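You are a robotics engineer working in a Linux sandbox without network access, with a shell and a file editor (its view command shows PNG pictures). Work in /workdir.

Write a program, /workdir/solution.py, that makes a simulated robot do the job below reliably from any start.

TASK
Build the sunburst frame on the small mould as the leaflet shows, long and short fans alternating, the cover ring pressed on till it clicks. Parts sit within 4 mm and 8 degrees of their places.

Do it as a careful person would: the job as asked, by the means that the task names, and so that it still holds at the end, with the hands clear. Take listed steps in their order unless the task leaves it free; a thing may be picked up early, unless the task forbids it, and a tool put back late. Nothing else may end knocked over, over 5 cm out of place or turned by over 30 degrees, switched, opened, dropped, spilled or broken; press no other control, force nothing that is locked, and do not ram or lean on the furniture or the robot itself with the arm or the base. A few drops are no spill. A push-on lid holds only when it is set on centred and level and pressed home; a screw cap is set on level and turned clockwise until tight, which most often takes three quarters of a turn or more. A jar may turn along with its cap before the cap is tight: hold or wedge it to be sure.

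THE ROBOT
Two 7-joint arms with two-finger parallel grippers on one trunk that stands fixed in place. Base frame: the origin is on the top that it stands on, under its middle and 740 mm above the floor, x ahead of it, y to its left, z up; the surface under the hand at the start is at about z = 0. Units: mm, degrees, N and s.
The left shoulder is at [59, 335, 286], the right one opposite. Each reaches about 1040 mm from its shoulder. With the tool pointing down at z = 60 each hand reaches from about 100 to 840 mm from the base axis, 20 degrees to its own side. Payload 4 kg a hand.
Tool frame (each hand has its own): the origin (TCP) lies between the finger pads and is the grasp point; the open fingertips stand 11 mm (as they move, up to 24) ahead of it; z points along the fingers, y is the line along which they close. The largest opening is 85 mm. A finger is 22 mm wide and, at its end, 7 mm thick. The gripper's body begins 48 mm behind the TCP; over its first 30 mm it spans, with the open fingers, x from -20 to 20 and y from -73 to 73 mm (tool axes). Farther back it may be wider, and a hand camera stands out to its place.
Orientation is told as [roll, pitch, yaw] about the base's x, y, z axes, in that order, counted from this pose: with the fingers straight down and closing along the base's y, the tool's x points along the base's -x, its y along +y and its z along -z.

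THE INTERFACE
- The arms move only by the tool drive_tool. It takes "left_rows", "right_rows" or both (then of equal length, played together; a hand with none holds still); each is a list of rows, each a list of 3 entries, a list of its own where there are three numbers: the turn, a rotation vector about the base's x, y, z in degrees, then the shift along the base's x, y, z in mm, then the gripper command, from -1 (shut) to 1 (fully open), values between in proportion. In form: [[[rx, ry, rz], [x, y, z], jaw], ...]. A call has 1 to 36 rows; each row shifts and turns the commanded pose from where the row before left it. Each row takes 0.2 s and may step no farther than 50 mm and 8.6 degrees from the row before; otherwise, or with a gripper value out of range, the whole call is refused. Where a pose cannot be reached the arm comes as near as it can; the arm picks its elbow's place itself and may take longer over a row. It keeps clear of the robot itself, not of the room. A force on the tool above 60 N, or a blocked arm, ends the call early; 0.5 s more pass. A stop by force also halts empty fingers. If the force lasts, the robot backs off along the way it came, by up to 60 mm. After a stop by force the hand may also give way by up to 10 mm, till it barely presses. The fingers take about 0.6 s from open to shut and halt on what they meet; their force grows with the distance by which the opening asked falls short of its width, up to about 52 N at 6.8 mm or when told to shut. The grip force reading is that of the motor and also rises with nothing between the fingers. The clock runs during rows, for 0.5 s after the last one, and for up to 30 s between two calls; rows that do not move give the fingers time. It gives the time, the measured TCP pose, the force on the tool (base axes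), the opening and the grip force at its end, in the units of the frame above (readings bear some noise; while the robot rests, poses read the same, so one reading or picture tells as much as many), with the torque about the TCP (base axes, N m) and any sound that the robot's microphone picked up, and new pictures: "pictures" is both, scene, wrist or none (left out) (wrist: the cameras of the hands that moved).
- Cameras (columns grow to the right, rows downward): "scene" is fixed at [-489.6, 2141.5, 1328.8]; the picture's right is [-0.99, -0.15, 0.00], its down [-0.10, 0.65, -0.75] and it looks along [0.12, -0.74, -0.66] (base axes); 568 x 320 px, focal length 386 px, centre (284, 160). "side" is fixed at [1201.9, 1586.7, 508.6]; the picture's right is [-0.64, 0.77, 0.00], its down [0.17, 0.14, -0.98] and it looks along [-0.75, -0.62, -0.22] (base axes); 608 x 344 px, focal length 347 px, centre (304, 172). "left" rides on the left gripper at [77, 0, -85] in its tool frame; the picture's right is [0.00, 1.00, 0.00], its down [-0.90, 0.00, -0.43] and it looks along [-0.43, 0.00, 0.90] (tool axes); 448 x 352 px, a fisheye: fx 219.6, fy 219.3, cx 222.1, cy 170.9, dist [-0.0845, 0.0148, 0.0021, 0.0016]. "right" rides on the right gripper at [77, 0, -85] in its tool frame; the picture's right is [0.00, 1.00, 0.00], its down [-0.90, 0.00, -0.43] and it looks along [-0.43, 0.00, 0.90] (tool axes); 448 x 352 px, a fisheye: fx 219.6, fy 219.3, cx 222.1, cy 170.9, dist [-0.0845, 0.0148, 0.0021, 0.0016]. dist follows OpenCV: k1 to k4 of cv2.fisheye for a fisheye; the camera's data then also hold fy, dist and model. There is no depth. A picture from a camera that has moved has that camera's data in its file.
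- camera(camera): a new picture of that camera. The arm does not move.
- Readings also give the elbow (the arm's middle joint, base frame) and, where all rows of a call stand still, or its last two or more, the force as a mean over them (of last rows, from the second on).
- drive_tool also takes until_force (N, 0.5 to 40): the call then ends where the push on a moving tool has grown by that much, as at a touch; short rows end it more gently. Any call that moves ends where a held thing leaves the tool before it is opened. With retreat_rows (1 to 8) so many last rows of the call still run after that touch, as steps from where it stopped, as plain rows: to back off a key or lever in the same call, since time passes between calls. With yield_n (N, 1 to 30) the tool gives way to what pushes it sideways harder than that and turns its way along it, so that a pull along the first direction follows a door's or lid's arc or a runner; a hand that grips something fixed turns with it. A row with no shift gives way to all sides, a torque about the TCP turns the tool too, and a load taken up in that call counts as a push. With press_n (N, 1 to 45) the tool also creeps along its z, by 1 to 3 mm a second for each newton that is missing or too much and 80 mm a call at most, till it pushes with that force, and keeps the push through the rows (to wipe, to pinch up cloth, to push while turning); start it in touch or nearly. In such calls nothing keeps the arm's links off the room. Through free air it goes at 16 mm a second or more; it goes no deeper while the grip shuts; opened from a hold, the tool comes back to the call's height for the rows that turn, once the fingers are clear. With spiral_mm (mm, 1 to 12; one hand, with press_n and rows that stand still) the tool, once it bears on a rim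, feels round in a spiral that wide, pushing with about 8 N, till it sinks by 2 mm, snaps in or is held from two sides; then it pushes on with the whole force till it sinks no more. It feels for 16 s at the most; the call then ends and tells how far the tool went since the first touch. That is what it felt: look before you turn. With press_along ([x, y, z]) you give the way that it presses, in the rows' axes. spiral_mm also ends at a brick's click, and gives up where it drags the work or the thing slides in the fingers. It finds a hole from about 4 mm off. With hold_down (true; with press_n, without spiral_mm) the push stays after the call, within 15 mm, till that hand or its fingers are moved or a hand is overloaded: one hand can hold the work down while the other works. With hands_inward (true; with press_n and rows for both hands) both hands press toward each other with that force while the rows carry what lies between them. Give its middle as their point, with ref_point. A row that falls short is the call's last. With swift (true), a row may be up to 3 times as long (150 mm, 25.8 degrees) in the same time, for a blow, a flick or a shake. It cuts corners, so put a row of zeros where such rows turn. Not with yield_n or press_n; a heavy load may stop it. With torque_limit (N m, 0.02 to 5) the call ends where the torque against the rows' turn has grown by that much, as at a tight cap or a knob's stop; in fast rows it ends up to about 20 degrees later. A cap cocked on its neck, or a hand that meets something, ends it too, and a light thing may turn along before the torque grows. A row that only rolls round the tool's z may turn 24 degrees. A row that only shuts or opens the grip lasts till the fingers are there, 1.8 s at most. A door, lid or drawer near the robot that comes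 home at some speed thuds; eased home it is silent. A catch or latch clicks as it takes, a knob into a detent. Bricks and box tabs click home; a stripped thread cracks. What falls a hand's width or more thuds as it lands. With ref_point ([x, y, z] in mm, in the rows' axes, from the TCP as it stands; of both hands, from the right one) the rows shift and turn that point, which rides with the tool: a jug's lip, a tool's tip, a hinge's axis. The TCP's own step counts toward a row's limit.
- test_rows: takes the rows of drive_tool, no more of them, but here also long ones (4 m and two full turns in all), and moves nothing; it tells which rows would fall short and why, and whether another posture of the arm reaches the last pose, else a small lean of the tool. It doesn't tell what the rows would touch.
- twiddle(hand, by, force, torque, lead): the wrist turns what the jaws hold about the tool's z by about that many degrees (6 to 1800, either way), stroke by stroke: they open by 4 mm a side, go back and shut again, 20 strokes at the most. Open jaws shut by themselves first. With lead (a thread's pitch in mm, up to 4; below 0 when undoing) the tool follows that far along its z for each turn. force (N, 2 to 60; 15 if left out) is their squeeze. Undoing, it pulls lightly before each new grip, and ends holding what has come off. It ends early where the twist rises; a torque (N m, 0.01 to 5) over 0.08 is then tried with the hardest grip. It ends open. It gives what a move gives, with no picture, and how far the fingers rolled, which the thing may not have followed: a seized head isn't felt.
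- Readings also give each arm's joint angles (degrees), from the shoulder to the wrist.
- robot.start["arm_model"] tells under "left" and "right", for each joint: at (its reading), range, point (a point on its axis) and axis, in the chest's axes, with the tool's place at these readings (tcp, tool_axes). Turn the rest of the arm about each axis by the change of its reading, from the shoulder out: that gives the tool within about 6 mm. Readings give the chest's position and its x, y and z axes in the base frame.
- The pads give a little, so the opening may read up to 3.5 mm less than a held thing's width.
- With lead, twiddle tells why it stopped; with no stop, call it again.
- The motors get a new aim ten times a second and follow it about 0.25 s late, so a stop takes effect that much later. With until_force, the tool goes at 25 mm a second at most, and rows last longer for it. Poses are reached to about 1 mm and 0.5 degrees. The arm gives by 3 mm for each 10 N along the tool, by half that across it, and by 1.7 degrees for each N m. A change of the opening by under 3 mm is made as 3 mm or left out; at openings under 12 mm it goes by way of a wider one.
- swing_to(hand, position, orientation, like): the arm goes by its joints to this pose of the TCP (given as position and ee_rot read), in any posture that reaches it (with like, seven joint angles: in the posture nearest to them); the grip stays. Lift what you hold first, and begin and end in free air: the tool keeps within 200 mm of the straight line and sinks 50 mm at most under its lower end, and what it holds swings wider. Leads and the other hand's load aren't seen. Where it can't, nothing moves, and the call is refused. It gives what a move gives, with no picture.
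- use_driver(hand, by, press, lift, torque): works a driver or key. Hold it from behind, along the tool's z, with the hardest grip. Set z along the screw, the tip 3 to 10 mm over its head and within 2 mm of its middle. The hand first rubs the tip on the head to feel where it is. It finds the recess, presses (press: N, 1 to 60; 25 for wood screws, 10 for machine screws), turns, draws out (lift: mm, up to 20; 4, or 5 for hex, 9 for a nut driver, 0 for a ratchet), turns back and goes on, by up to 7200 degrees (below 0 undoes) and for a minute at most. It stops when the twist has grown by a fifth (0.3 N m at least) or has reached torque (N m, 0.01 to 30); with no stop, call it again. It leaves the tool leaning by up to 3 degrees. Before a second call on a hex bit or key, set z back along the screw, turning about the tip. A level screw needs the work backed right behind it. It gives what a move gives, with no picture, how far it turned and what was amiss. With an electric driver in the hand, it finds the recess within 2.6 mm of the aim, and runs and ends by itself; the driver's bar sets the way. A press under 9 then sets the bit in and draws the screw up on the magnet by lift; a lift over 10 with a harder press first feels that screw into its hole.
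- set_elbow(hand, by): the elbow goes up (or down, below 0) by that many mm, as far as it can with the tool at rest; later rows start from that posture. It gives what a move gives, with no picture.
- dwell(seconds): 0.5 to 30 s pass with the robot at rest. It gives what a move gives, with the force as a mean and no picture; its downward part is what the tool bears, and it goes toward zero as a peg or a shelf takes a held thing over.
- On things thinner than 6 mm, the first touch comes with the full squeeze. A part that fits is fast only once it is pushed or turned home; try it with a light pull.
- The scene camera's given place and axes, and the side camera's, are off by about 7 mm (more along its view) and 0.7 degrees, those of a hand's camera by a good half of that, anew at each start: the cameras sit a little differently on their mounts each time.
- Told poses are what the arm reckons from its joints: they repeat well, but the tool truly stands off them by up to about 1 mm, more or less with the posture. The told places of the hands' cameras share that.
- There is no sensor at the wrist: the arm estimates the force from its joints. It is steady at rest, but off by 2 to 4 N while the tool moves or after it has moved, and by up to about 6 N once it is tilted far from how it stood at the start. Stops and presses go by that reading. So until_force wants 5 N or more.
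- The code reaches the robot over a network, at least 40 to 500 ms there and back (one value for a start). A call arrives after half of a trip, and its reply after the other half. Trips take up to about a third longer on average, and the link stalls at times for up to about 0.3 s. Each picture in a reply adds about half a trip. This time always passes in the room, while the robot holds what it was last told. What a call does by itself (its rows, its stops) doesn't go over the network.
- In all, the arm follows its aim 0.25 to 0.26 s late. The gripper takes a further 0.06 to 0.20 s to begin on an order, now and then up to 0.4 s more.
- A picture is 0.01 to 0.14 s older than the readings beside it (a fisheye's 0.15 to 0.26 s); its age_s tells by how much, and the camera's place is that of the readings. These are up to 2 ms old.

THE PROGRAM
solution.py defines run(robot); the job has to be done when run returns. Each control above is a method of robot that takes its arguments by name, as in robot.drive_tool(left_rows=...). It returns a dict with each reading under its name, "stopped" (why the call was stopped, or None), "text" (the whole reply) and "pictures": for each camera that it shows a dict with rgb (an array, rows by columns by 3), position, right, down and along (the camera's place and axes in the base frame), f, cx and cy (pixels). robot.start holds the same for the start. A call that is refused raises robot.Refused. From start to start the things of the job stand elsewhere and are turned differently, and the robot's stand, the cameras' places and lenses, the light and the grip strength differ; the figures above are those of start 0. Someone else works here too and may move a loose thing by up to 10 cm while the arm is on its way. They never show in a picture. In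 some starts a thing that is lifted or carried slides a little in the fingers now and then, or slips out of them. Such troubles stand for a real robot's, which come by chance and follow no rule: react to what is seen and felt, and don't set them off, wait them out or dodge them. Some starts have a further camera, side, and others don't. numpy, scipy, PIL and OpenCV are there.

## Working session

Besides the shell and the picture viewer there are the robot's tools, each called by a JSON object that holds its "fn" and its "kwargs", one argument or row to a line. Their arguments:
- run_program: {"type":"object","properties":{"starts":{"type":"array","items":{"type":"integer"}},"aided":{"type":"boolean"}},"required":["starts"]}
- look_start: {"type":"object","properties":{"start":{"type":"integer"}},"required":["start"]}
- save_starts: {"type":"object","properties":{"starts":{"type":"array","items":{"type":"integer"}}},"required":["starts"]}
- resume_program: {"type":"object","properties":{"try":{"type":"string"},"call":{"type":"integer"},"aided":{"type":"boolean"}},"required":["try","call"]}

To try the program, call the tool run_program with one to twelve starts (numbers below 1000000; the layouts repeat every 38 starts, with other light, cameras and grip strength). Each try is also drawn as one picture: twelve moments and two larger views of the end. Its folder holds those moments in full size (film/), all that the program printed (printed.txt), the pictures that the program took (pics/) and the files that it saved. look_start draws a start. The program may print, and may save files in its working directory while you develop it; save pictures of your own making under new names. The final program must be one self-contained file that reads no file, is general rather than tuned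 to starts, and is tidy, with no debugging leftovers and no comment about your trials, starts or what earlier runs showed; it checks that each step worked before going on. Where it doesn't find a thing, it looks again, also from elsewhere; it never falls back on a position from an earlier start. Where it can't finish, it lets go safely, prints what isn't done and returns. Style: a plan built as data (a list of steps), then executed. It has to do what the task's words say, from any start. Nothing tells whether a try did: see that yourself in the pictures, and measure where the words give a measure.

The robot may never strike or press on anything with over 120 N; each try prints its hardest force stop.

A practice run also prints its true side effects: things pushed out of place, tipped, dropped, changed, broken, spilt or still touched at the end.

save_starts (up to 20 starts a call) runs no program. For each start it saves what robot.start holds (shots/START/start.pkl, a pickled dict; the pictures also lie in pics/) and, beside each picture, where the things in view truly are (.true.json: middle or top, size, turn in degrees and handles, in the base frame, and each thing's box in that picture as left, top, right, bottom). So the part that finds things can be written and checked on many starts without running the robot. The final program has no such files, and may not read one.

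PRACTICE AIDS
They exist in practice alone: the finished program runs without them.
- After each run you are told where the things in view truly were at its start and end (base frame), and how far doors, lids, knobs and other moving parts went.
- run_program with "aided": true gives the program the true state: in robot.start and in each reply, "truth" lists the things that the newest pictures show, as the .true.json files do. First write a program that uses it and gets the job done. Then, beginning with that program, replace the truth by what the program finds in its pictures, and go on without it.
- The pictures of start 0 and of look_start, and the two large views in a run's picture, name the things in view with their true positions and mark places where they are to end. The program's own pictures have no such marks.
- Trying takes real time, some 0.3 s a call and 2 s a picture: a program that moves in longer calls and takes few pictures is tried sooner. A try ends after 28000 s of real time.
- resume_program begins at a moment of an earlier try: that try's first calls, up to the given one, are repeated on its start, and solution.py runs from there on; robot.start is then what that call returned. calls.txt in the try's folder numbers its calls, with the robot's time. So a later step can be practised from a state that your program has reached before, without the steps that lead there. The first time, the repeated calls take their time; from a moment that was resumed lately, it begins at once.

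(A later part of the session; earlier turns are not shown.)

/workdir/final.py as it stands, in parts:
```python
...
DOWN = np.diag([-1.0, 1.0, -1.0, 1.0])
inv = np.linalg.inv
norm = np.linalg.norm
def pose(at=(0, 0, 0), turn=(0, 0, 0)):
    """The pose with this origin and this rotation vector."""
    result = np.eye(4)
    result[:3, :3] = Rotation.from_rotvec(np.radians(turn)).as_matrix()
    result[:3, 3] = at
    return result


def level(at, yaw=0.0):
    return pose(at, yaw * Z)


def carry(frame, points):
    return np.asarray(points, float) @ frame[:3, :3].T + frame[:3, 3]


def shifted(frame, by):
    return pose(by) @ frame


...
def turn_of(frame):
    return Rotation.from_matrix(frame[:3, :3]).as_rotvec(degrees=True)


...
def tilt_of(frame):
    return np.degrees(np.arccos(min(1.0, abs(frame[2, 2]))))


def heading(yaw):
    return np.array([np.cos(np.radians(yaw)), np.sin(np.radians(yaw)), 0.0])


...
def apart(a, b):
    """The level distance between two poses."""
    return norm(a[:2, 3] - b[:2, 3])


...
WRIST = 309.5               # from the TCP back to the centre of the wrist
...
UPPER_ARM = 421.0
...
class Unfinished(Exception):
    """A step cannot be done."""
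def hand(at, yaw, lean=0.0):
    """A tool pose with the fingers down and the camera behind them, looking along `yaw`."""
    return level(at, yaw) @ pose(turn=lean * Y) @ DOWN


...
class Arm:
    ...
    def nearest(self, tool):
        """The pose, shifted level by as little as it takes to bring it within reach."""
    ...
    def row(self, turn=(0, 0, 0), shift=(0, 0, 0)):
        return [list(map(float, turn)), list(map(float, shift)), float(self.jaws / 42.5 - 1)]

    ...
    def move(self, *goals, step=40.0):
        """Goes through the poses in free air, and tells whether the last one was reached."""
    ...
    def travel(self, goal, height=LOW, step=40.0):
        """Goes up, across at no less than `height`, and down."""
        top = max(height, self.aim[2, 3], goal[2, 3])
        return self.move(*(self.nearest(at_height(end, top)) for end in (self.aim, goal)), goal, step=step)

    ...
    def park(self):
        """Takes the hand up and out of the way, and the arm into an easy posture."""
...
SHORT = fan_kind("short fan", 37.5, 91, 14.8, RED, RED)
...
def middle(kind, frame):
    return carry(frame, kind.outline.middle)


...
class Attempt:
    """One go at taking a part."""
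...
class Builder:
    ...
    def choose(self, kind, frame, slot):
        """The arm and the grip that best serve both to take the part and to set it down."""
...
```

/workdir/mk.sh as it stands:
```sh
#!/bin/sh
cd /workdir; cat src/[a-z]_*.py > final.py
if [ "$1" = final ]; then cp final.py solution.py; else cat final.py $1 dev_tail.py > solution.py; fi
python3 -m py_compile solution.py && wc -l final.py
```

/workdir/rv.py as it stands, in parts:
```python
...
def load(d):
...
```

```bash
cd /workdir && grep -n -E "did not get around" runs/033_start527/log.txt | head; n=$(grep -n -E "did not get around" runs/033_start527/log.txt | head -1 | cut -d: -f1); sed -n "$((n-45)),$((n+40))p" runs/033_start527/log.txt | cut -c1-230; cat dev_tail.py
```

```text
559:  ** setback the fingers did not get around the short fan
560:  !! take Setback('the fingers did not get around the short fan')
take short fan [415.6 250.3 22.5 y90.3 t0.0] [37.5 0.0 15.2 y180.0 t0.0] None
  #325 t573 l n2 [415.3, 287.6, 70.9] [-0.1, -0.3, 90.2] Fz -0.7 op 24.3  
  #326 t576 l n9 until_force=8 [415.2, 287.9, 37.4] [0.2, 0.1, 90.2] Fz 0.1 op 24.3  
  #327 t577 l n2 [415.2, 287.9, 37.5] [0.2, 0.1, 90.2] Fz 0.5 op 11.6  
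  #328 t579 l n4 [415.4, 288.3, 49.1] [0.2, 0.1, 90.2] Fz -2.3 op 11.6  
put short fan 13 [37.6 0.0 15.6 y179.9 t0.2]
  #329 t583 l n17 [530.3, -36.1, 113.5] [0.1, -0.1, 22.9] Fz 0.9 op 11.6  
  #330 camera {'camera': 'left'}
   measure track slotted ring [453.5 -67.4 57.0 y90.5 t0.0] d [ 0.2 -0.1  0. ] [0.  0.  0.1] sup 0.87
   measure in_hand short fan [495.6 -50.7 98.0 y23.0 t0.0] d [-0.1  0.  -0. ] [0.1 0.2 0. ] sup 0.69
  #331 t584 l n2 [531.0, -35.1, 110.8] [0.2, 0.0, 22.9] Fz 0.5 op 11.6  
  #332 t587 l n11 until_force=6 [530.9, -35.5, 83.4] [0.2, -0.1, 22.9] Fz 0.3 op 11.6  
  #333 t588 l n2 [530.9, -35.6, 83.5] [0.2, 0.0, 22.9] Fz 0.5 op 18.8  
  #334 t590 l n4 [531.1, -35.6, 104.3] [0.1, -0.1, 22.9] Fz -2.2 op 18.8  
check short fan 13
  #335 t591 l n2 [530.7, -35.7, 129.0] [0.1, 0.0, 22.9] Fz 0.0 op 18.8  
  #336 t592 l n4 [531.7, -34.7, 161.6] [0.2, 0.0, 22.9] Fz -0.4 op 60.4  
  #337 camera {'camera': 'left'}
   measure track slotted ring [453.7 -67.8 57.0 y90.5 t0.0] d [-0.4 -0.2  0. ] [0. 0. 0.] sup 0.97
   measure sits short fan [495.9 -49.1 68.4 y22.4 t0.0] d [0.5 0.6 0.4] [ 0.   0.  -0.6] sup 0.80
find short fan 15
  #338 t594 l n6 [531.2, -33.9, 359.7] [0.1, 0.0, 22.8] Fz -1.1 op 60.4  
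  #339 t599 swing left [394.1, 547.2, 360.1] [0.0, 0.0, -179.9] [-32.0, 11.7, 1.5, 83.5, -0.3, 84.8, 33.4] None
  #340 t606 r n29 [279.3, 320.3, 124.9] [-0.1, -0.1, 99.4] Fz -2.3 op 24.3  
  #341 camera {'camera': 'right'}
   detect short fan 0.78[298.7 264.9 6.9 y99.5 t0.0]
   measure far short fan [298.7 264.1 8.5 y99.4 t0.0] d [ 1.4  0.  -2.1] [0.  0.  0.1] sup 0.77
  #342 t608 r n4 [318.2, 306.1, 125.9] [-0.1, -0.1, 99.4] Fz 0.6 op 24.3  
  #343 camera {'camera': 'right'}
  #344 t610 r n4 [280.9, 319.8, 125.5] [-0.1, -0.1, 99.4] Fz -1.6 op 24.3  
  #345 camera {'camera': 'right'}
   detect short fan 0.79[298.0 264.9 4.8 y99.4 t4.8]
  #346 t614 r n5 [293.0, 295.5, 60.6] [0.1, -1.7, 99.0] Fz -1.4 op 19.2  
  #347 camera {'camera': 'right'}
   measure find short fan [297.5 265.4 3.3 y99.2 t5.5] d [ 0.5  0.1 -1.3] [ 0.6 -0.3 -0.2] sup 0.59 0.78 0.79 0.72
take short fan [297.5 265.4 3.3 y99.2 t5.5] [32.0 0.0 15.2 y180.0 t0.0] 3
  #348 t615 r n2 [292.6, 296.8, 58.4] [0.1, -1.7, 99.0] Fz -2.0 op 19.2  
  #349 t618 r n9 until_force=8 [292.9, 296.7, 33.5] [0.1, -2.1, 99.0] Fz 1.3 op 19.2 stopped in row 9 (right hand): the force on the tool changed by as much as was asked; the comma 
  #350 t619 r n3 [293.4, 287.5, 58.9] [0.0, -2.4, 99.5] Fz -2.1 op 19.2  
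  #351 t622 r n9 until_force=8 [293.8, 287.3, 33.7] [0.0, -2.2, 99.5] Fz 0.7 op 19.2 stopped in row 9 (right hand): the force on the tool changed by as much as was asked; the comma 
  #352 t623 r n3 [295.2, 278.8, 57.8] [0.1, -2.2, 99.0] Fz -2.3 op 19.2  
  #353 t625 r n9 until_force=8 [295.7, 278.9, 33.7] [0.1, -2.1, 99.0] Fz 2.1 op 19.2 stopped in row 8 (right hand): the force on the tool changed by as much as was asked; the comma 
  #354 t627 r n3 [296.4, 270.2, 57.3] [0.1, -2.1, 99.0] Fz -1.3 op 19.2  
  #355 t629 r n9 until_force=8 [296.2, 270.9, 33.5] [-0.2, -2.1, 99.3] Fz -0.8 op 19.2 stopped in row 9 (right hand): the force on the tool changed by as much as was asked; the comma 
  #356 t631 r n6 until_force=20 [274.6, 266.8, 24.3] [-0.2, -2.1, 99.3] Fz -0.4 op 19.2  
  ** setback the fingers did not get around the short fan
  !! take Setback('the fingers did not get around the short fan')
  #357 t632 r n2 [275.2, 266.9, 24.8] [-0.2, -2.1, 99.3] Fz -0.4 op 19.2  
  #358 t633 r n3 [274.9, 266.6, 44.3] [-0.2, -2.2, 99.3] Fz -0.1 op 19.2  
comb short fan 15 [272.67814396 280.49543659  29.67349893]
  #359 t636 r n9 [273.5, 230.1, 359.6] [0.0, -2.1, 99.3] Fz 0.1 op 19.2  
  #360 t646 swing right [390.2, -555.6, 359.9] [0.0, 0.2, 180.0] [-33.4, 11.7, 1.6, 83.4, -0.5, 84.7, 35.0] None
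  #361 t650 l n13 [353.5, 330.8, 199.9] [-0.1, 0.0, -180.0] Fz 0.7 op 85.1  
  #362 camera {'camera': 'left'}
  #363 t652 l n6 [332.5, 216.3, 200.2] [-0.2, -0.1, 180.0] Fz -0.4 op 85.1  
  #364 camera {'camera': 'left'}
  #365 t654 l n4 [342.2, 245.2, 200.2] [-0.1, 0.0, -180.0] Fz 0.6 op 85.1  
  #366 camera {'camera': 'left'}
   measure sits short fan [470.6 -26.9 68.8 y67.1 t0.0] d [-1.  -0.5  0.8] [ 0.   0.  -0.9] sup 0.00 0.16 0.18
  !! not seated short fan 15
note_strays short fan [272.67814396 280.49543659  29.67349893]
   detect short fan 0.85[270.1 265.2 3.2 y79.8 t8.5]
find short fan 15
  #367 t663 l n11 [578.1, 164.3, 123.2] [0.0, 0.2, -168.6] Fz 0.3 op 23.9  
  #368 camera {'camera': 'left'}
   detect short fan
   measure far short fan [670.2 189.0 8.5 y-166.2 t0.0] d [ 0.3 -3.2 -0.1] [-0.  -0.   2.3] sup 0.15
  #369 t667 l n13 [501.7, 199.4, 134.9] [0.1, -0.3, -86.7] Fz -0.8 op 23.9  
  #370 camera {'camera': 'left'}
   detect short fan 0.47[415.2 174.4 6.6 y-0.0 t0.0] 0.54[472.0 174.0 4.7 y-179.2 t0.0] 0.45[329.6 174.2 6.8 y-0.4 t0.0] 0.42[534.0 176.0 7.4 y-0.7 t0.0]
   measure far short fan [495.7 295.1 19.8 y-86.4 t0.0] d [0. 0. 0.] [ 0.  0. -0.] sup 0.00
  #371 t670 l n7 [502.0, 200.1, 360.0] [0.1, -0.2, -86.7] Fz 1.2 op 23.9  
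  #372 t678 swing left [394.8, 546.3, 359.9] [-0.1, -0.1, 180.0] [-30.9, 11.7, 2.6, 83.5, -0.4, 84.9, 33.5] None
  #373 t682 r n15 [359.3, -396.1, 138.6] [0.1, -0.2, -125.4] Fz -0.8 op 24.3  
  #374 camera {'camera': 'right'}
   detect short fan
   measure far short fan [415.0 -318.3 23.7 y-125.3 t0.0] d [0. 0. 0.] [0. 0. 0.] sup 0.00
  #375 t684 r n7 [400.7, -404.1, 360.0] [0.1, -0.2, -125.4] Fz -1.0 op 24.3  
  #376 t687 swing right [389.6, -556.2, 360.2] [-0.1, 0.1, -179.9] [-31.8, 11.8, 3.7, 83.3, -0.9, 84.9, 35.6] None
  #377 t691 l n16 [485.6, 257.4, 132.5] [-0.1, 0.0, 178.7] Fz 0.4 op 23.9  
  #378 camera {'camera': 'left'}
   detect short fan 0.42[420.5 175.2 6.0 y-0.5 t0.0]
   measure far short fan [580.4 257.4 18.1 y-179.3 t0.0] d [ 1.4 -1.2  0.2] [0.  0.  1.9] sup 0.17
  #379 t697 l n25 [633.3, 253.1, 139.0] [-0.1, 0.0, 2.3] Fz -0.5 op 23.9  
  #380 camera {'camera': 'left'}
   detect short fan


# ================================================================ practice recorder
import pickle as _pk, time as _tm, traceback as _tb, sys as _sy
_log = open('log.txt', 'w'); _replies = []
def L(*a): print(*a, file=_log, flush=True)
def _p(f): return f"[{f[0,3]:.1f} {f[1,3]:.1f} {f[2,3]:.1f} y{yaw_of(f):.1f} t{tilt_of(f):.1f}]"
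class _Rec:
    def __init__(s, r):
        s.r, s.start, s.Refused, s.n = r, r.start, r.Refused, 0
        _replies.append(('start', {}, s._slim(r.start)))
    def _slim(s, rep):
        return {k: ({c: {a: b for a, b in p.items() if a != 'rgb'} for c, p in v.items()} if k == 'pictures' else v) for k, v in rep.items()}
    def __getattr__(s, name):
        def call(**kw):
            try: rep = getattr(s.r, name)(**kw); s.n += 1
            except s.Refused as e: L('  ** refused', name, e); raise
            _replies.append((name, kw, s._slim(rep)))
            if name == 'drive_tool':
                h = 'left' if 'left_rows' in kw else 'right'
                odd = {k: v for k, v in rep.items() if not k.startswith(('left', 'right', 'chest', 'stopped')) and k not in ('text', 'pictures', 'time', 'stopped', 'truth', 'taken')}
                L(f"  #{s.n} t{rep['time']:.0f} {h[0]} n{len(kw[h + '_rows'])}", *[f'{k}={v}' for k, v in kw.items() if k not in ('pictures', h + '_rows')], rep[h + '_position'], rep[h + '_ee_rot'], 'Fz', rep[h + '_ft_force'][2], 'op', rep[h + '_opening'], (rep['stopped'] or '')[:95], odd or '')
            elif name == 'swing_to': h = kw['hand']; L(f"  #{s.n} t{rep['time']:.0f} swing {h}", rep[h + '_position'], rep[h + '_ee_rot'], rep[h + '_joint angles'], rep['stopped'])
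            else: L(f"  #{s.n} {name}", kw)
            return rep
        return call
def _trace(cls, name):
    f = getattr(cls, name)
    def g(self, *a, **k):
        L(name, *[x.name if isinstance(x, Kind) else _p(x) if getattr(x, 'shape', 0) == (4, 4) else x for x in [y for x in a for y in ((x.kind, x.frame, x.grip, x.rack) if isinstance(x, Attempt) else (x,))] if not isinstance(x, (View, list))])
        try: return f(self, *a, **k)
        except (Setback, Unfinished) as e: L('  !!', name, repr(e)); raise
    setattr(cls, name, g)
for _n in ('find', 'take', 'put', 'survey', 'check', 'comb', 'lay_down', 'inspect', 'note_strays', 'press', 'lay_on_rack'):
    if hasattr(Builder, _n): _trace(Builder, _n)
_detect, _measure, _sits, _calibrate, _depth = Builder.detect, measure, Builder.sits, calibrate, [0]
_names = {id(o): k.name for k in KINDS for o in (k.outline, k.in_hand, k.covered)}
def _d(self, kind, *a, **k):
    _depth[0] += 1; r = _detect(self, kind, *a, **k); _depth[0] -= 1
    L('   detect', kind.name, *[f'{s.worth:.2f}{_p(s.frame)}' for s in r if s.worth > .4]); return r
def measure(outline, frame, views, *a, **k):
    r = _measure(outline, frame, views, *a, **k)
    if not _depth[0]:
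        d = inv(frame) @ r
        L('   measure', _sy._getframe(1).f_code.co_name, _names[id(outline)], _p(r), 'd', (carry(d, outline.middle) - outline.middle).round(1), turn_of(d).round(1), 'sup', *[f'{support(outline, r, v):.2f}' for v in views])
    return r
def _s(self, kind, slot, views):
    r = _sits(self, kind, slot, views)
    if not r: L('  !! not seated', kind.name, slot)
    return r
def calibrate(outline, frame, views):
    m, f = _calibrate(outline, frame, views)
    L('mount', _sy._getframe(1).f_locals['side'], m[:3, 3].round(2), turn_of(m).round(3), _p(f), *[f'{support(outline, f, v):.2f}' for v in views]); return m, f
_best = best_fit
def best_fit(outline, starts, view, slack):
    _depth[0] += 1; r = _best(outline, starts, view, slack); _depth[0] -= 1; d = inv(starts[0]) @ r.frame
    L('   measure', _sy._getframe(1).f_code.co_name.replace('size_up', 'far'), _names[id(outline)], _p(r.frame), 'd', (carry(d, outline.middle) - outline.middle).round(1), turn_of(d).round(1), 'sup', f'{r.worth:.2f}'); return r
_rep = Setback.__init__
def _si(self, *a): L('  ** setback', *a); Exception.__init__(self, *a)
Setback.__init__ = _si
Builder.detect, Builder.sits = _d, _s
_run = run
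def run(robot):
    t = _tm.time()
    try: _run(_Rec(robot))
    except Exception: L(_tb.format_exc()); print(_tb.format_exc()[-600:])
    finally: _pk.dump(_replies, open('replies.pkl', 'wb')); L('real', t, _tm.time() - t)
```

```bash
cd /workdir && cat > t50.py <<'E'
import pickle, numpy as np
from final import *
import rv
L,R,view,after,mould=rv.load('runs/033_start527')
class Rb: pass
r=Rb(); r.start=R[0][2]
b=Builder(r)
b.centre=level((453.7,-67.8,57),90.5)
for a in b.arms.values(): a.mould=b.centre; print(a.side,a.shoulder,a.neighbour)
b.vacant[SHORT]=[level((415.6,250.3,22),90.3)]
for f in (level((297.5,265.4,3.3),99.2)@pose(turn=5.5*Y),level((297.5,265.4,3.3),99.2)@pose(turn=-5.5*Y), level((270.1,265.2,3.2),79.8)@pose(turn=-8.5*Y)):
    print('frame',f[:3,3],middle(SHORT,f))
    print(b.choose(SHORT,f,15))
    for arm in b.arms.values():
        for i,g in enumerate(SHORT.grips):
            t=Attempt(SHORT,f,arm,g,0).tool
            w=carry(t,-WRIST*Z)-arm.shoulder
            print(arm.side,i,t[:3,3].round(0),'tilt',round(tilt_of(t@DOWN) if 0 else tilt_of(t),1),'miss',round(apart(t,arm.nearest(t)),1),round(apart(shifted(t,35*Z),arm.nearest(shifted(t,35*Z))),1),'keep',round(norm((t[:3,3]-arm.neighbour)[:2])),'wrist',round(norm(w)),round(norm(w-UPPER_ARM*Z)))
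E
python3 t50.py | cut -c1-150 | grep -v -E "^(left|right) (7|8|9|1[0-9]|20) "; ls runs/033_start527/pics | sed -n 95,125p
```

```text
left [  64.6  326.9  285.8] [  60.  -335.6  285.8]
right [  60.  -335.6  285.8] [  64.6  326.9  285.8]
frame [ 297.5  265.4    3.3] [290.3 310.1  -1.1]
Attempt(kind=Kind(name='short fan', outline=<final.Outline object at 0x7fc0d1902250>, rests=(22, 9), seat=(45.3, 68), grips=(array([[-1. ,  0. ,  0. ,
       [ 0. ,  1. ,  0. ,  0. ],
       [ 0. ,  0. , -1. , 15.2],
       [ 0. ,  0. ,  0. ,  1. ]]), array([[-1. ,  0. ,  0.1, 34.3],
       [ 0. ,  1. ,  0. ,  0. ],
       [-0.1,  0. , -1. , 16.5],
       [ 0. ,  0. ,  0. ,  1. ]]), array([[-1. ,  0. , -0.1, 40.7],
       [ 0. ,  1. ,  0. ,  0. ],
       [ 0.1,  0. , -1. , 16.5],
       [ 0. ,  0. ,  0. ,  1. ]]), array([[-1. ,  0. ,  0.3, 31.1],
       [ 0. ,  1. ,  0. ,  0. ],
       [-0.3,  0. , -1. , 17.3],
       [ 0. ,  0. ,  0. ,  1. ]]), array([[-1. ,  0. , -0.3, 43.9],
       [ 0. ,  1. ,  0. ,  0. ],
       [ 0.3,  0. , -1. , 17.3],
       [ 0. ,  0. ,  0. ,  1. ]]), array([[-0.9,  0. ,  0.4, 28.1],
       [ 0. ,  1. ,  0. ,  0. ],
       [-0.4,  0. , -0.9, 17.6],
       [ 0. ,  0. ,  0. ,  1. ]]), array([[-0.9,  0. , -0.4, 46.9],
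       [ 0. ,  1. ,  0. ,  0. ],
       [ 0.4,  0. , -0.9, 17.6],
       [ 0. ,  0. ,  0. ,  1. ]]), array([[-1. ,  0. ,  0. , 32. ],
       [ 0. ,  1. ,  0. ,  0. ],
       [ 0. ,  0. , -1. , 15.2],
       [ 0. ,  0. ,  0. ,  1. ]]), array([[-1. ,  0. ,  0.1, 28.8],
       [ 0. ,  1. ,  0. ,  0. ],
       [-0.1,  0. , -1. , 16.5],
       [ 0. ,  0. ,  0. ,  1. ]]), array([[-1. ,  0. , -0.1, 35.2],
       [ 0. ,  1. ,  0. ,  0. ],
       [ 0.1,  0. , -1. , 16.5],
       [ 0. ,  0. ,  0. ,  1. ]]), array([[-1. ,  0. ,  0.3, 25.6],
       [ 0. ,  1. ,  0. ,  0. ],
       [-0.3,  0. , -1. , 17.3],
       [ 0. ,  0. ,  0. ,  1. ]]), array([[-1. ,  0. , -0.3, 38.4],
       [ 0. ,  1. ,  0. ,  0. ],
       [ 0.3,  0. , -1. , 17.3],
       [ 0. ,  0. ,  0. ,  1. ]]), array([[-0.9,  0. ,  0.4, 22.6],
       [ 0. ,  1. ,  0. ,  0. ],
       [-0.4,  0. , -0.9, 17.6],
       [ 0. ,  0. ,  0. ,  1. ]]), array([[-0.9,  0. , -0.4, 41.4],
       [ 0. ,  1. ,  0. ,  0. ],
       [ 0.4,  0. , -0.9, 17.6],
       [ 0. ,  0. ,  0. ,  1. ]]), array([[-1. ,  0. ,  0. , 26.5],
       [ 0. ,  1. ,  0. ,  0. ],
       [ 0. ,  0. , -1. , 15.2],
       [ 0. ,  0. ,  0. ,  1. ]]), array([[-1. ,  0. ,  0.1, 23.3],
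       [ 0. ,  1. ,  0. ,  0. ],
       [-0.1,  0. , -1. , 16.5],
       [ 0. ,  0. ,  0. ,  1. ]]), array([[-1. ,  0. , -0.1, 29.7],
       [ 0. ,  1. ,  0. ,  0. ],
       [ 0.1,  0. , -1. , 16.5],
       [ 0. ,  0. ,  0. ,  1. ]]), array([[-1. ,  0. ,  0.3, 20.1],
       [ 0. ,  1. ,  0. ,  0. ],
       [-0.3,  0. , -1. , 17.3],
       [ 0. ,  0. ,  0. ,  1. ]]), array([[-1. ,  0. , -0.3, 32.9],
       [ 0. ,  1. ,  0. ,  0. ],
       [ 0.3,  0. , -1. , 17.3],
       [ 0. ,  0. ,  0. ,  1. ]]), array([[-0.9,  0. ,  0.4, 17.1],
       [ 0. ,  1. ,  0. ,  0. ],
       [-0.4,  0. , -0.9, 17.6],
       [ 0. ,  0. ,  0. ,  1. ]]), array([[-0.9,  0. , -0.4, 35.9],
       [ 0. ,  1. ,  0. ,  0. ],
       [ 0.4,  0. , -0.9, 17.6],
       [ 0. ,  0. ,  0. ,  1. ]])), openings=(24, 11.9, 19), distance=115.0, in_hand=<final.Outline object at 0x7fc0d1923450>, covered=<final.Outline 
       [  1. ,  -0.2,   0.1, 265.4],
       [ -0.1,   0. ,   1. ,   3.3],
       [  0. ,   0. ,   0. ,   1. ]]), arm=<final.Arm object at 0x7fc0d18e7c50>, grip=array([[-1. ,  0. ,  0.1, 28.8],
       [ 0. ,  1. ,  0. ,  0. ],
       [-0.1,  0. , -1. , 16.5],
       [ 0. ,  0. ,  0. ,  1. ]]), rack=0)
left 0 [ 291.  304.   26.] tilt 5.5 miss 38.5 29.5 keep 680 wrist 227 434
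left 1 [ 292.  301.   26.] tilt 2.5 miss 27.7 18.6 keep 677 wrist 238 439
left 2 [ 291.  307.   27.] tilt 13.5 miss 40.9 32.8 keep 683 wrist 225 438
left 3 [ 292.  298.   27.] tilt 10.5 miss 9.6 1.1 keep 674 wrist 256 452
left 4 [ 290.  310.   28.] tilt 21.5 miss 35.0 28.6 keep 686 wrist 230 453
left 5 [ 293.  295.   27.] tilt 18.5 miss 0.0 0.0 keep 672 wrist 278 474
left 6 [ 290.  313.   28.] tilt 29.5 miss 21.8 18.0 keep 688 wrist 243 476
right 0 [ 291.  304.   26.] tilt 5.5 miss 2.1 3.5 keep 228 wrist 708 798
right 1 [ 292.  301.   26.] tilt 2.5 miss 1.3 1.3 keep 229 wrist 667 762
right 2 [ 291.  307.   27.] tilt 13.5 miss 40.2 43.1 keep 227 wrist 748 837
right 3 [ 292.  298.   27.] tilt 10.5 miss 0.4 0.4 keep 230 wrist 628 730
right 4 [ 290.  310.   28.] tilt 21.5 miss 79.6 81.9 keep 226 wrist 787 879
right 5 [ 293.  295.   27.] tilt 18.5 miss 0.0 0.0 keep 230 wrist 589 704
right 6 [ 290.  313.   28.] tilt 29.5 miss 117.3 118.8 keep 226 wrist 825 921
frame [ 297.5  265.4    3.3] [ 290.3  310.1    7.7]
Attempt(kind=Kind(name='short fan', outline=<final.Outline object at 0x7fc0d1902250>, rests=(22, 9), seat=(45.3, 68), grips=(array([[-1. ,  0. ,  0. ,
       [ 0. ,  1. ,  0. ,  0. ],
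       [ 0. ,  0. , -1. , 15.2],
       [ 0. ,  0. ,  0. ,  1. ]]), array([[-1. ,  0. ,  0.1, 34.3],
       [ 0. ,  1. ,  0. ,  0. ],
       [-0.1,  0. , -1. , 16.5],
       [ 0. ,  0. ,  0. ,  1. ]]), array([[-1. ,  0. , -0.1, 40.7],
       [ 0. ,  1. ,  0. ,  0. ],
       [ 0.1,  0. , -1. , 16.5],
       [ 0. ,  0. ,  0. ,  1. ]]), array([[-1. ,  0. ,  0.3, 31.1],
       [ 0. ,  1. ,  0. ,  0. ],
       [-0.3,  0. , -1. , 17.3],
       [ 0. ,  0. ,  0. ,  1. ]]), array([[-1. ,  0. , -0.3, 43.9],
       [ 0. ,  1. ,  0. ,  0. ],
       [ 0.3,  0. , -1. , 17.3],
       [ 0. ,  0. ,  0. ,  1. ]]), array([[-0.9,  0. ,  0.4, 28.1],
       [ 0. ,  1. ,  0. ,  0. ],
       [-0.4,  0. , -0.9, 17.6],
       [ 0. ,  0. ,  0. ,  1. ]]), array([[-0.9,  0. , -0.4, 46.9],
       [ 0. ,  1. ,  0. ,  0. ],
       [ 0.4,  0. , -0.9, 17.6],
       [ 0. ,  0. ,  0. ,  1. ]]), array([[-1. ,  0. ,  0. , 32. ],
       [ 0. ,  1. ,  0. ,  0. ],
       [ 0. ,  0. , -1. , 15.2],
       [ 0. ,  0. ,  0. ,  1. ]]), array([[-1. ,  0. ,  0.1, 28.8],
       [ 0. ,  1. ,  0. ,  0. ],
       [-0.1,  0. , -1. , 16.5],
       [ 0. ,  0. ,  0. ,  1. ]]), array([[-1. ,  0. , -0.1, 35.2],
       [ 0. ,  1. ,  0. ,  0. ],
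       [ 0.1,  0. , -1. , 16.5],
       [ 0. ,  0. ,  0. ,  1. ]]), array([[-1. ,  0. ,  0.3, 25.6],
       [ 0. ,  1. ,  0. ,  0. ],
       [-0.3,  0. , -1. , 17.3],
       [ 0. ,  0. ,  0. ,  1. ]]), array([[-1. ,  0. , -0.3, 38.4],
       [ 0. ,  1. ,  0. ,  0. ],
       [ 0.3,  0. , -1. , 17.3],
       [ 0. ,  0. ,  0. ,  1. ]]), array([[-0.9,  0. ,  0.4, 22.6],
       [ 0. ,  1. ,  0. ,  0. ],
       [-0.4,  0. , -0.9, 17.6],
       [ 0. ,  0. ,  0. ,  1. ]]), array([[-0.9,  0. , -0.4, 41.4],
       [ 0. ,  1. ,  0. ,  0. ],
       [ 0.4,  0. , -0.9, 17.6],
       [ 0. ,  0. ,  0. ,  1. ]]), array([[-1. ,  0. ,  0. , 26.5],
       [ 0. ,  1. ,  0. ,  0. ],
       [ 0. ,  0. , -1. , 15.2],
       [ 0. ,  0. ,  0. ,  1. ]]), array([[-1. ,  0. ,  0.1, 23.3],
       [ 0. ,  1. ,  0. ,  0. ],
       [-0.1,  0. , -1. , 16.5],
       [ 0. ,  0. ,  0. ,  1. ]]), array([[-1. ,  0. , -0.1, 29.7],
       [ 0. ,  1. ,  0. ,  0. ],
       [ 0.1,  0. , -1. , 16.5],
       [ 0. ,  0. ,  0. ,  1. ]]), array([[-1. ,  0. ,  0.3, 20.1],
       [ 0. ,  1. ,  0. ,  0. ],
       [-0.3,  0. , -1. , 17.3],
       [ 0. ,  0. ,  0. ,  1. ]]), array([[-1. ,  0. , -0.3, 32.9],
       [ 0. ,  1. ,  0. ,  0. ],
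       [ 0.3,  0. , -1. , 17.3],
       [ 0. ,  0. ,  0. ,  1. ]]), array([[-0.9,  0. ,  0.4, 17.1],
       [ 0. ,  1. ,  0. ,  0. ],
       [-0.4,  0. , -0.9, 17.6],
       [ 0. ,  0. ,  0. ,  1. ]]), array([[-0.9,  0. , -0.4, 35.9],
       [ 0. ,  1. ,  0. ,  0. ],
       [ 0.4,  0. , -0.9, 17.6],
       [ 0. ,  0. ,  0. ,  1. ]])), openings=(24, 11.9, 19), distance=115.0, in_hand=<final.Outline object at 0x7fc0d1923450>, covered=<final.Outline 
       [  1. ,  -0.2,  -0.1, 265.4],
       [  0.1,   0. ,   1. ,   3.3],
       [  0. ,   0. ,   0. ,   1. ]]), arm=<final.Arm object at 0x7fc0d21a7a10>, grip=array([[-1. ,  0. ,  0.1, 28.8],
       [ 0. ,  1. ,  0. ,  0. ],
       [-0.1,  0. , -1. , 16.5],
       [ 0. ,  0. ,  0. ,  1. ]]), rack=0)
left 0 [ 292.  301.   26.] tilt 5.5 miss 22.1 13.1 keep 677 wrist 243 442
left 1 [ 292.  298.   27.] tilt 13.5 miss 2.0 0.0 keep 674 wrist 263 459
left 2 [ 291.  304.   26.] tilt 2.5 miss 35.7 26.6 keep 680 wrist 230 435
left 3 [ 293.  294.   28.] tilt 21.5 miss 0.0 0.0 keep 672 wrist 287 484
left 4 [ 291.  307.   27.] tilt 10.5 miss 41.0 32.5 keep 683 wrist 225 435
left 5 [ 293.  291.   28.] tilt 29.5 miss 0.0 0.0 keep 669 wrist 314 516
left 6 [ 290.  310.   27.] tilt 18.5 miss 38.0 30.9 keep 685 wrist 227 446
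right 0 [ 292.  301.   26.] tilt 5.5 miss 1.3 1.3 keep 229 wrist 653 751
right 1 [ 292.  298.   27.] tilt 13.5 miss 0.4 0.4 keep 230 wrist 614 720
right 2 [ 291.  304.   26.] tilt 2.5 miss 2.2 2.2 keep 228 wrist 694 785
right 3 [ 293.  294.   28.] tilt 21.5 miss 0.0 0.0 keep 231 wrist 576 696
right 4 [ 291.  307.   27.] tilt 10.5 miss 26.1 29.2 keep 227 wrist 734 823
right 5 [ 293.  291.   28.] tilt 29.5 miss 0.0 0.0 keep 231 wrist 542 679
right 6 [ 290.  310.   27.] tilt 18.5 miss 65.7 68.3 keep 226 wrist 774 864
frame [ 270.1  265.2    3.2] [ 278.1  309.5    9.9]
Attempt(kind=Kind(name='short fan', outline=<final.Outline object at 0x7fc0d1902250>, rests=(22, 9), seat=(45.3, 68), grips=(array([[-1. ,  0. ,  0. ,
       [ 0. ,  1. ,  0. ,  0. ],
       [ 0. ,  0. , -1. , 15.2],
       [ 0. ,  0. ,  0. ,  1. ]]), array([[-1. ,  0. ,  0.1, 34.3],
       [ 0. ,  1. ,  0. ,  0. ],
       [-0.1,  0. , -1. , 16.5],
       [ 0. ,  0. ,  0. ,  1. ]]), array([[-1. ,  0. , -0.1, 40.7],
       [ 0. ,  1. ,  0. ,  0. ],
       [ 0.1,  0. , -1. , 16.5],
       [ 0. ,  0. ,  0. ,  1. ]]), array([[-1. ,  0. ,  0.3, 31.1],
       [ 0. ,  1. ,  0. ,  0. ],
       [-0.3,  0. , -1. , 17.3],
       [ 0. ,  0. ,  0. ,  1. ]]), array([[-1. ,  0. , -0.3, 43.9],
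       [ 0. ,  1. ,  0. ,  0. ],
       [ 0.3,  0. , -1. , 17.3],
       [ 0. ,  0. ,  0. ,  1. ]]), array([[-0.9,  0. ,  0.4, 28.1],
       [ 0. ,  1. ,  0. ,  0. ],
       [-0.4,  0. , -0.9, 17.6],
       [ 0. ,  0. ,  0. ,  1. ]]), array([[-0.9,  0. , -0.4, 46.9],
       [ 0. ,  1. ,  0. ,  0. ],
       [ 0.4,  0. , -0.9, 17.6],
       [ 0. ,  0. ,  0. ,  1. ]]), array([[-1. ,  0. ,  0. , 32. ],
       [ 0. ,  1. ,  0. ,  0. ],
       [ 0. ,  0. , -1. , 15.2],
       [ 0. ,  0. ,  0. ,  1. ]]), array([[-1. ,  0. ,  0.1, 28.8],
       [ 0. ,  1. ,  0. ,  0. ],
       [-0.1,  0. , -1. , 16.5],
       [ 0. ,  0. ,  0. ,  1. ]]), array([[-1. ,  0. , -0.1, 35.2],
       [ 0. ,  1. ,  0. ,  0. ],
       [ 0.1,  0. , -1. , 16.5],
       [ 0. ,  0. ,  0. ,  1. ]]), array([[-1. ,  0. ,  0.3, 25.6],
       [ 0. ,  1. ,  0. ,  0. ],
       [-0.3,  0. , -1. , 17.3],
       [ 0. ,  0. ,  0. ,  1. ]]), array([[-1. ,  0. , -0.3, 38.4],
       [ 0. ,  1. ,  0. ,  0. ],
       [ 0.3,  0. , -1. , 17.3],
       [ 0. ,  0. ,  0. ,  1. ]]), array([[-0.9,  0. ,  0.4, 22.6],
       [ 0. ,  1. ,  0. ,  0. ],
       [-0.4,  0. , -0.9, 17.6],
       [ 0. ,  0. ,  0. ,  1. ]]), array([[-0.9,  0. , -0.4, 41.4],
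       [ 0. ,  1. ,  0. ,  0. ],
       [ 0.4,  0. , -0.9, 17.6],
       [ 0. ,  0. ,  0. ,  1. ]]), array([[-1. ,  0. ,  0. , 26.5],
       [ 0. ,  1. ,  0. ,  0. ],
       [ 0. ,  0. , -1. , 15.2],
       [ 0. ,  0. ,  0. ,  1. ]]), array([[-1. ,  0. ,  0.1, 23.3],
       [ 0. ,  1. ,  0. ,  0. ],
       [-0.1,  0. , -1. , 16.5],
       [ 0. ,  0. ,  0. ,  1. ]]), array([[-1. ,  0. , -0.1, 29.7],
       [ 0. ,  1. ,  0. ,  0. ],
       [ 0.1,  0. , -1. , 16.5],
       [ 0. ,  0. ,  0. ,  1. ]]), array([[-1. ,  0. ,  0.3, 20.1],
       [ 0. ,  1. ,  0. ,  0. ],
       [-0.3,  0. , -1. , 17.3],
       [ 0. ,  0. ,  0. ,  1. ]]), array([[-1. ,  0. , -0.3, 32.9],
       [ 0. ,  1. ,  0. ,  0. ],
       [ 0.3,  0. , -1. , 17.3],
       [ 0. ,  0. ,  0. ,  1. ]]), array([[-0.9,  0. ,  0.4, 17.1],
       [ 0. ,  1. ,  0. ,  0. ],
       [-0.4,  0. , -0.9, 17.6],
       [ 0. ,  0. ,  0. ,  1. ]]), array([[-0.9,  0. , -0.4, 35.9],
       [ 0. ,  1. ,  0. ,  0. ],
       [ 0.4,  0. , -0.9, 17.6],
       [ 0. ,  0. ,  0. ,  1. ]])), openings=(24, 11.9, 19), distance=115.0, in_hand=<final.Outline object at 0x7fc0d1923450>, covered=<final.Outline 
       [  1. ,   0.2,  -0.1, 265.2],
       [  0.1,   0. ,   1. ,   3.2],
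       [  0. ,   0. ,   0. ,   1. ]]), arm=<final.Arm object at 0x7fc0d21a7a10>, grip=array([[-0.9,  0. ,  0.4, 28.1],
       [ 0. ,  1. ,  0. ,  0. ],
       [-0.4,  0. , -0.9, 17.6],
       [ 0. ,  0. ,  0. ,  1. ]]), rack=0)
left 0 [ 276.  299.   27.] tilt 8.5 miss 44.8 36.0 keep 671 wrist 221 432
left 1 [ 276.  296.   27.] tilt 16.5 miss 34.3 26.7 keep 668 wrist 231 445
left 2 [ 277.  302.   27.] tilt 0.5 miss 46.6 37.1 keep 674 wrist 220 427
left 3 [ 275.  293.   28.] tilt 24.5 miss 17.1 11.6 keep 664 wrist 248 468
left 4 [ 277.  305.   29.] tilt 7.5 miss 39.6 30.4 keep 677 wrist 226 432
left 5 [ 275.  290.   27.] tilt 32.5 miss 0.0 0.0 keep 661 wrist 270 498
left 6 [ 278.  308.   30.] tilt 15.5 miss 25.2 17.2 keep 680 wrist 240 447
right 0 [ 276.  299.   27.] tilt 8.5 miss 16.6 16.6 keep 213 wrist 627 729
right 1 [ 276.  296.   27.] tilt 16.5 miss 16.7 16.7 keep 213 wrist 582 696
right 2 [ 277.  302.   27.] tilt 0.5 miss 16.4 16.4 keep 214 wrist 673 766
right 3 [ 275.  293.   28.] tilt 24.5 miss 16.8 16.8 keep 213 wrist 538 669
right 4 [ 277.  305.   29.] tilt 7.5 miss 18.8 20.9 keep 214 wrist 719 807
right 5 [ 275.  290.   27.] tilt 32.5 miss 16.8 16.8 keep 213 wrist 498 650
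right 6 [ 278.  308.   30.] tilt 15.5 miss 56.9 59.7 keep 214 wrist 763 851
185_left.json
185_left.png
191_left.json
191_left.png
199_left.json
199_left.png
201_left.json
201_left.png
203_left.json
203_left.png
210_left.json
210_left.png
218_left.json
218_left.png
220_left.json
220_left.png
222_left.json
222_left.png
229_left.json
229_left.png
236_left.json
236_left.png
238_left.json
238_left.png
240_left.json
240_left.png
247_left.json
247_left.png
254_left.json
254_left.png
256_left.json
```

```bash
cd /workdir && cat x_probe.py | head -50; python3 - <<'E'
import pickle
R=pickle.load(open('/workdir/runs/033_start527/replies.pkl','rb'))
m=R[0][2]['arm_model']['left']
print(m['range']); print(m['point'])
E
grep -h -o -E "stopped in row [0-9]+ \([a-z ]+\): .{0,70}|fell short.{0,80}" runs/03[0-3]_*/log.txt | sed 's/[0-9]\+/N/g' | sort | uniq -c | sort -rn | head
```

```text
def _probe(self):
    for a in self.arms.values(): a.park()
    arm = self.arms['left']; R = arm.robot.r
    for z in (25, 60, 130):
      for b in (-40, -10, 30):
        out = []
        for yaw in (0, 90, 180, -90):
            last = None
            for r in (300, 280, 260, 240, 220, 200):
                mid = hand(arm.shoulder * [1, 1, 0] + 360 * heading(b) + 200 * Z, yaw)
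                rows = [arm.row(turn_of(q @ inv(p)), q[:3, 3] - p[:3, 3]) for p, q in ((arm.aim, mid), (mid, hand(arm.shoulder * [1, 1, 0] + r * heading(b) + z * Z, yaw)))]
                t = R.test_rows(left_rows=rows)['text']
                if 'short' in t and 'no row' not in t.lower(): last = (r, t[:170].replace('\n', ' ')); break
            out.append((yaw, last))
        L(z, b, out)
    L(t)
    raise Unfinished('probe')
PLAN = [('probe', _probe)]
[[-175.0, 175.0], [-126.0, 126.0], [-175.0, 175.0], [2.0, 145.0], [-175.0, 175.0], [-117.0, 117.0], [-175.0, 175.0]]
[[60.0, 330.0, -128.3], [64.5, 327.1, 0.0], [134.9, 422.8, 173.7], [195.8, 518.8, 350.9], [314.8, 347.6, 347.2], [377.3, 262.2, 343.6], [376.8, 262.5, 176.2]]
     73 stopped in row N (right hand): the force on the tool changed by as much as was asked; the comm 
     26 stopped in row N (left hand): the force on the tool changed by as much as was asked; the comma 
     24 stopped in row N (right hand): the force on the tool changed by as much as was asked; the comma 
     22 stopped in row N (left hand): the force on the tool changed by as much as was asked; the comman 
      4 stopped in row N (right hand): the held thing left the tool; the commanded pose is now the measured o
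      4 stopped in row N (left hand): the held thing left the tool; the commanded pose is now the measured o
      3 stopped in row N (right hand): the held thing left the tool; the commanded pose is now the meas 
      2 stopped in row N (left hand): the held thing left the tool; the commanded pose is now the measu 
```

```bash
cd /workdir && cat > x_probe2.py <<'E'


def _probe(self):
    for a in self.arms.values(): a.park()
    arm = self.arms['right']; R = arm.robot.r
    for b in (-40, -8):
      for z in (27, 130):
        out = []
        for yaw, lean in ((0, 0), (90, 0), (90, -16), (80, -8), (180, 0), (-90, 0), (-90, 16)):
            last = None
            for r in (240, 225, 210, 195, 180, 165, 150):
                mid = hand((400, 0, 200), yaw)
                mid2 = hand(arm.neighbour * [1, 1, 0] + 260 * heading(b) + 130 * Z, yaw, lean)
                goal = hand(arm.neighbour * [1, 1, 0] + r * heading(b) + z * Z, yaw, lean)
                rows = [arm.row(turn_of(q @ inv(p)), q[:3, 3] - p[:3, 3]) for p, q in ((arm.aim, mid), (mid, mid2), (mid2, goal))]
                t = R.test_rows(right_rows=rows)['text']
                if 'short' in t and 'no row' not in t.lower(): last = (r, t[:200].replace('\n', ' ')); break
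            L(b, z, yaw, lean, last)
    L(t)
    for r in (240, 225, 210, 195, 180):
        goal = hand(arm.neighbour * [1, 1, 0] + r * heading(-8) + 60 * Z, 80, -8)
        if r == 240: arm.travel(goal)
        L(r, arm.move(goal), (inv(goal) @ arm.tool)[:3, 3])
    arm.park()
    arm = self.arms['left']
    for r in (260, 245, 230, 215, 200):
        goal = hand(arm.shoulder * [1, 1, 0] + r * heading(-8) + 60 * Z, 80, -8)
        if r == 260: arm.travel(goal)
        L(r, norm(carry(goal, -WRIST * Z) - arm.shoulder), arm.move(goal), (inv(goal) @ arm.tool)[:3, 3])
    arm.park()
    raise Unfinished('probe')
PLAN = [('probe', _probe)]
E
./mk.sh x_probe2.py
```

```text
1189 final.py
```

{"fn": "run_program", "kwargs": {
  "starts": [527]
}}

```text
start 527: the program ran to its end; ended at 87 s after 192 calls; force stops 0; side effects: none; picture: runs/034_start527/film.png
truly, at the start (base frame, mm): outer hoop middle [428.0, -392.0, 15.0], turned 90.0 degrees; slotted ring middle [428.0, -392.0, 18.0], turned 90.0 degrees; long ray fan middle [627.0, 166.0, 22.0], turned 90.0 degrees; long ray fan middle [585.0, 166.0, 22.0], turned 90.0 degrees; long ray fan middle [543.0, 166.0, 22.0], turned 90.0 degrees; long ray fan middle [501.0, 166.0, 22.0], turned 90.0 degrees; long ray fan middle [459.0, 166.0, 22.0], turned 90.0 degrees; long ray fan middle [417.0, 166.0, 22.0], turned 90.0 degrees; long ray fan middle [375.0, 166.0, 22.0], turned 90.0 degrees; long ray fan middle [333.0, 166.0, 22.0], turned 90.0 degrees; short ray fan middle [627.0, 296.0, 22.0], turned 90.0 degrees; short ray fan middle [585.0, 296.0, 22.0], turned 90.0 degrees; short ray fan middle [543.0, 296.0, 22.0], turned 90.0 degrees; short ray fan middle [501.0, 296.0,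 22.0], turned 90.0 degrees; short ray fan middle [459.0, 296.0, 22.0], turned 90.0 degrees; short ray fan middle [417.0, 296.0, 22.0], turned 90.0 degrees
truly, at the end (base frame, mm): outer hoop middle [428.0, -392.0, 15.0], turned 90.0 degrees; slotted ring middle [428.0, -392.0, 18.0], turned 90.0 degrees; long ray fan middle [627.0, 166.0, 22.0], turned 90.0 degrees; long ray fan middle [585.0, 166.0, 22.0], turned 90.0 degrees; long ray fan middle [543.0, 166.0, 22.0], turned 90.0 degrees; long ray fan middle [501.0, 166.0, 22.0], turned 90.0 degrees; long ray fan middle [459.0, 166.0, 22.0], turned 90.0 degrees; long ray fan middle [417.0, 166.0, 22.0], turned 90.0 degrees; long ray fan middle [375.0, 166.0, 22.0], turned 90.0 degrees; long ray fan middle [333.0, 166.0, 22.0], turned 90.0 degrees; short ray fan middle [627.0, 296.0, 22.0], turned 90.0 degrees; short ray fan middle [585.0, 296.0, 22.0], turned 90.0 degrees; short ray fan middle [543.0, 296.0, 22.0], turned 90.0 degrees; short ray fan middle [501.0, 296.0, 22.0], turned 90.0 degrees; short ray fan middle [459.0, 296.0, 22.0], turned 90.0 degrees; short ray fan middle [417.0, 296.0, 22.0], turned 90.0 degrees
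Stopped: probe. Not done: probe
```

```bash
cd /workdir && grep -v -E "^  #" runs/034_start527/log.txt | cut -c1-260
```

```text
-40 27 0 0 (240, 'right hand would fall short: row 2, 3 (row 2: joint 6, 7 at its end (1 is at the shoulder); short by 127.0 mm and 0.0 degrees; another posture of the arm reaches the last pose)')
-40 27 90 0 None
-40 27 90 -16 None
-40 27 80 -8 None
-40 27 180 0 None
-40 27 -90 0 None
-40 27 -90 16 None
-40 130 0 0 (240, 'right hand would fall short: row 2, 3 (row 2: joint 6, 7 at its end (1 is at the shoulder); short by 127.0 mm and 0.0 degrees; another posture of the arm reaches the last pose)')
-40 130 90 0 None
-40 130 90 -16 None
-40 130 80 -8 None
-40 130 180 0 None
-40 130 -90 0 None
-40 130 -90 16 None
-8 27 0 0 (240, 'right hand would fall short: row 2, 3 (row 2: joint 6, 7 at its end (1 is at the shoulder); short by 241.0 mm and 0.0 degrees; another posture of the arm reaches the last pose)')
-8 27 90 0 None
-8 27 90 -16 None
-8 27 80 -8 None
-8 27 180 0 None
-8 27 -90 0 None
-8 27 -90 16 None
-8 130 0 0 (240, 'right hand would fall short: row 2, 3 (row 2: joint 6, 7 at its end (1 is at the shoulder); short by 241.0 mm and 0.0 degrees; another posture of the arm reaches the last pose)')
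-8 130 90 0 None
-8 130 90 -16 None
-8 130 80 -8 None
-8 130 180 0 None
-8 130 -90 0 None
-8 130 -90 16 None
every row is in reach
240 True [-0.44774473  0.6428552  -0.34100461]
225 True [ 0.14882477 -0.21911044 -0.02091596]
210 True [0.0453038 0.6682645 0.397564 ]
195 True [-0.46425874 -0.62830243 -0.03573545]
180 True [ 0.1157813  -0.27376913  0.08471076]
260 274.1974232974927 True [0.15524289 0.14715133 0.07916479]
245 260.10444988287384 True [ 0.18317196 -0.13558635 -0.73262244]
230 246.11871679082122 True [-0.20555584  0.6069215   0.02888899]
215 232.25959756412325 True [-0.25306829 -0.24933601  0.13654919]
200 218.55118065692648 False [ -0.84941863 -14.61458413   0.32134352]
real 1798626065.0930047 95.90277457237244
```

```bash
cd /workdir && grep -l KEEP_OFF src_old*/*.py; ls -la --time-style=full-iso -d src_old* | awk '{print $6,$7,$9}'; grep -l -i -E "blocked|itself|overload|too high|above 60" runs/*/log.txt | head -20; grep -h -i -E "blocked|itself" runs/*/log.txt | cut -c1-250 | head -12
```

```text
src_old2/d_arm.py
src_old3/d_arm.py
src_old4/d_arm.py
src_old5/d_arm.py
src_old6/d_arm.py
src_old7/d_arm.py
src_old8/d_arm.py
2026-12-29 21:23:25.092396870 src_old1
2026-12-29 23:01:41.324898537 src_old2
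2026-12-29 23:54:20.301819328 src_old3
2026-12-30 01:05:49.979181913 src_old4
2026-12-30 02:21:06.540756975 src_old5
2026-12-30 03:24:40.817228616 src_old6
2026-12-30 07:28:19.252304640 src_old7
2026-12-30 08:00:40.881861219 src_old8
runs/025_start185/log.txt
  #48 t104 r n8 until_force=15 [288.7, 301.7, 46.2] [-0.3, 6.1, 96.4] Fz -0.1 op 19.7 stopped in row 5 (right hand): the arm was blocked (forearm on something outside); the commande {'the right forearm leant on something, up to 61 N': '', 'hardest pr
```

```bash
cd /workdir && n=$(grep -n "blocked" runs/025_start185/log.txt | head -1 | cut -d: -f1); sed -n "$((n-8)),$((n+3))p" runs/025_start185/log.txt | cut -c1-420; ls -ld --time-style=full-iso runs/025_start185 runs/01[0-9]_* | awk '{print $6,$7,$9}' | awk 'NR%8==1' ; grep -n KEEP_OFF -B1 -A3 src_old2/d_arm.py | head -30
```

```text
  #41 t90 r n9 until_force=8 [236.8, 291.7, 33.0] [0.0, -0.5, 93.9] Fz 0.5 op 19.7  {'the right upper arm leant on something, up to 25 N': '', 'hardest press of base, trunk or arm so far': '36 N'}
  #42 t95 r n23 until_force=8 [277.3, 292.0, 29.2] [-0.2, -0.4, 94.3] Fz 1.3 op 19.7  {'the right upper arm leant on something, up to 33 N': '', 'hardest press of base, trunk or arm so far': '59 N'}
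  #43 t96 r n2 [280.6, 287.1, 50.6] [-0.2, 0.3, 94.0] Fz -3.1 op 19.7  {'the right upper arm leant on something, up to 30 N': '', 'hardest press of base, trunk or arm so far': '59 N'}
  #44 t98 r n4 [294.5, 301.1, 54.0] [0.4, 0.2, 95.0] Fz -0.9 op 19.7  {'the right upper arm leant on something, up to 9 N': '', 'hardest press of base, trunk or arm so far': '59 N'}
  #45 camera {'camera': 'right'}
   detect short fan 0.82[296.9 267.5 5.9 y96.6 t0.0] 0.52[377.5 324.5 5.1 y179.7 t0.0]
  #46 t99 r n3 [293.5, 296.3, 59.3] [-0.1, 8.3, 96.7] Fz -0.3 op 19.7  {'hardest press of base, trunk or arm so far': '59 N'}
  #47 t101 r n9 until_force=8 [297.4, 301.0, 41.0] [-0.4, 6.9, 96.4] Fz 0.2 op 19.7  {'the right forearm leant on something, up to 48 N': '', 'hardest press of base, trunk or arm so far': '59 N'}
  #48 t104 r n8 until_force=15 [288.7, 301.7, 46.2] [-0.3, 6.1, 96.4] Fz -0.1 op 19.7 stopped in row 5 (right hand): the arm was blocked (forearm on something outside); the commande {'the right forearm leant on something, up to 61 N': '', 'hardest press of base, trunk or arm so far': '61 N', 'stops so far': 1}
  #49 t105 r n2 [288.3, 302.4, 60.4] [-0.3, 6.1, 96.5] Fz 1.8 op 19.7  {'hardest press of base, trunk or arm so far': '61 N', 'stops so far': 1}
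  #50 t106 r n4 [292.5, 304.7, 55.3] [0.2, 0.2, 96.5] Fz -0.2 op 19.7  {'hardest press of base, trunk or arm so far': '61 N', 'stops so far': 1}
  #51 camera {'camera': 'right'}
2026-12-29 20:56:15.618630056 runs/010_start1
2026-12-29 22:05:32.878782000 runs/012_start26
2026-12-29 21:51:24.954751009 runs/012_start66
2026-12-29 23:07:21.322917541 runs/013_start34
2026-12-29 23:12:44.694929360 runs/014_start34
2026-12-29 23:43:39.234997142 runs/017_start103
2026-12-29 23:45:12.407000547 runs/017_start86
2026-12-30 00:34:21.839108346 runs/018_start126
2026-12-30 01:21:44.475212242 runs/019_start153
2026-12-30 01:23:28.431216042 runs/019_start161
4-REACH = (285.0, 708.0)      # the least and the most between shoulder and wrist
5:KEEP_OFF = 230.0            # the least between the TCP and the axis of the other arm's foot
6-LOW, HIGH = 130.0, 310.0    # heights of the TCP that clear the work, and all else on the table
7-
8-
--
55-        away = (tool[:3, 3] - self.neighbour)[:2]
56:        tool = shifted(tool, max(0.0, KEEP_OFF - norm(away)) * heading(bearing(away)))
57-        wrist = carry(tool, -WRIST * Z) - self.shoulder
58-        limits = np.sqrt(np.maximum(np.square(REACH) - wrist[2] ** 2, 0))
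59-        out = norm(wrist[:2])
```

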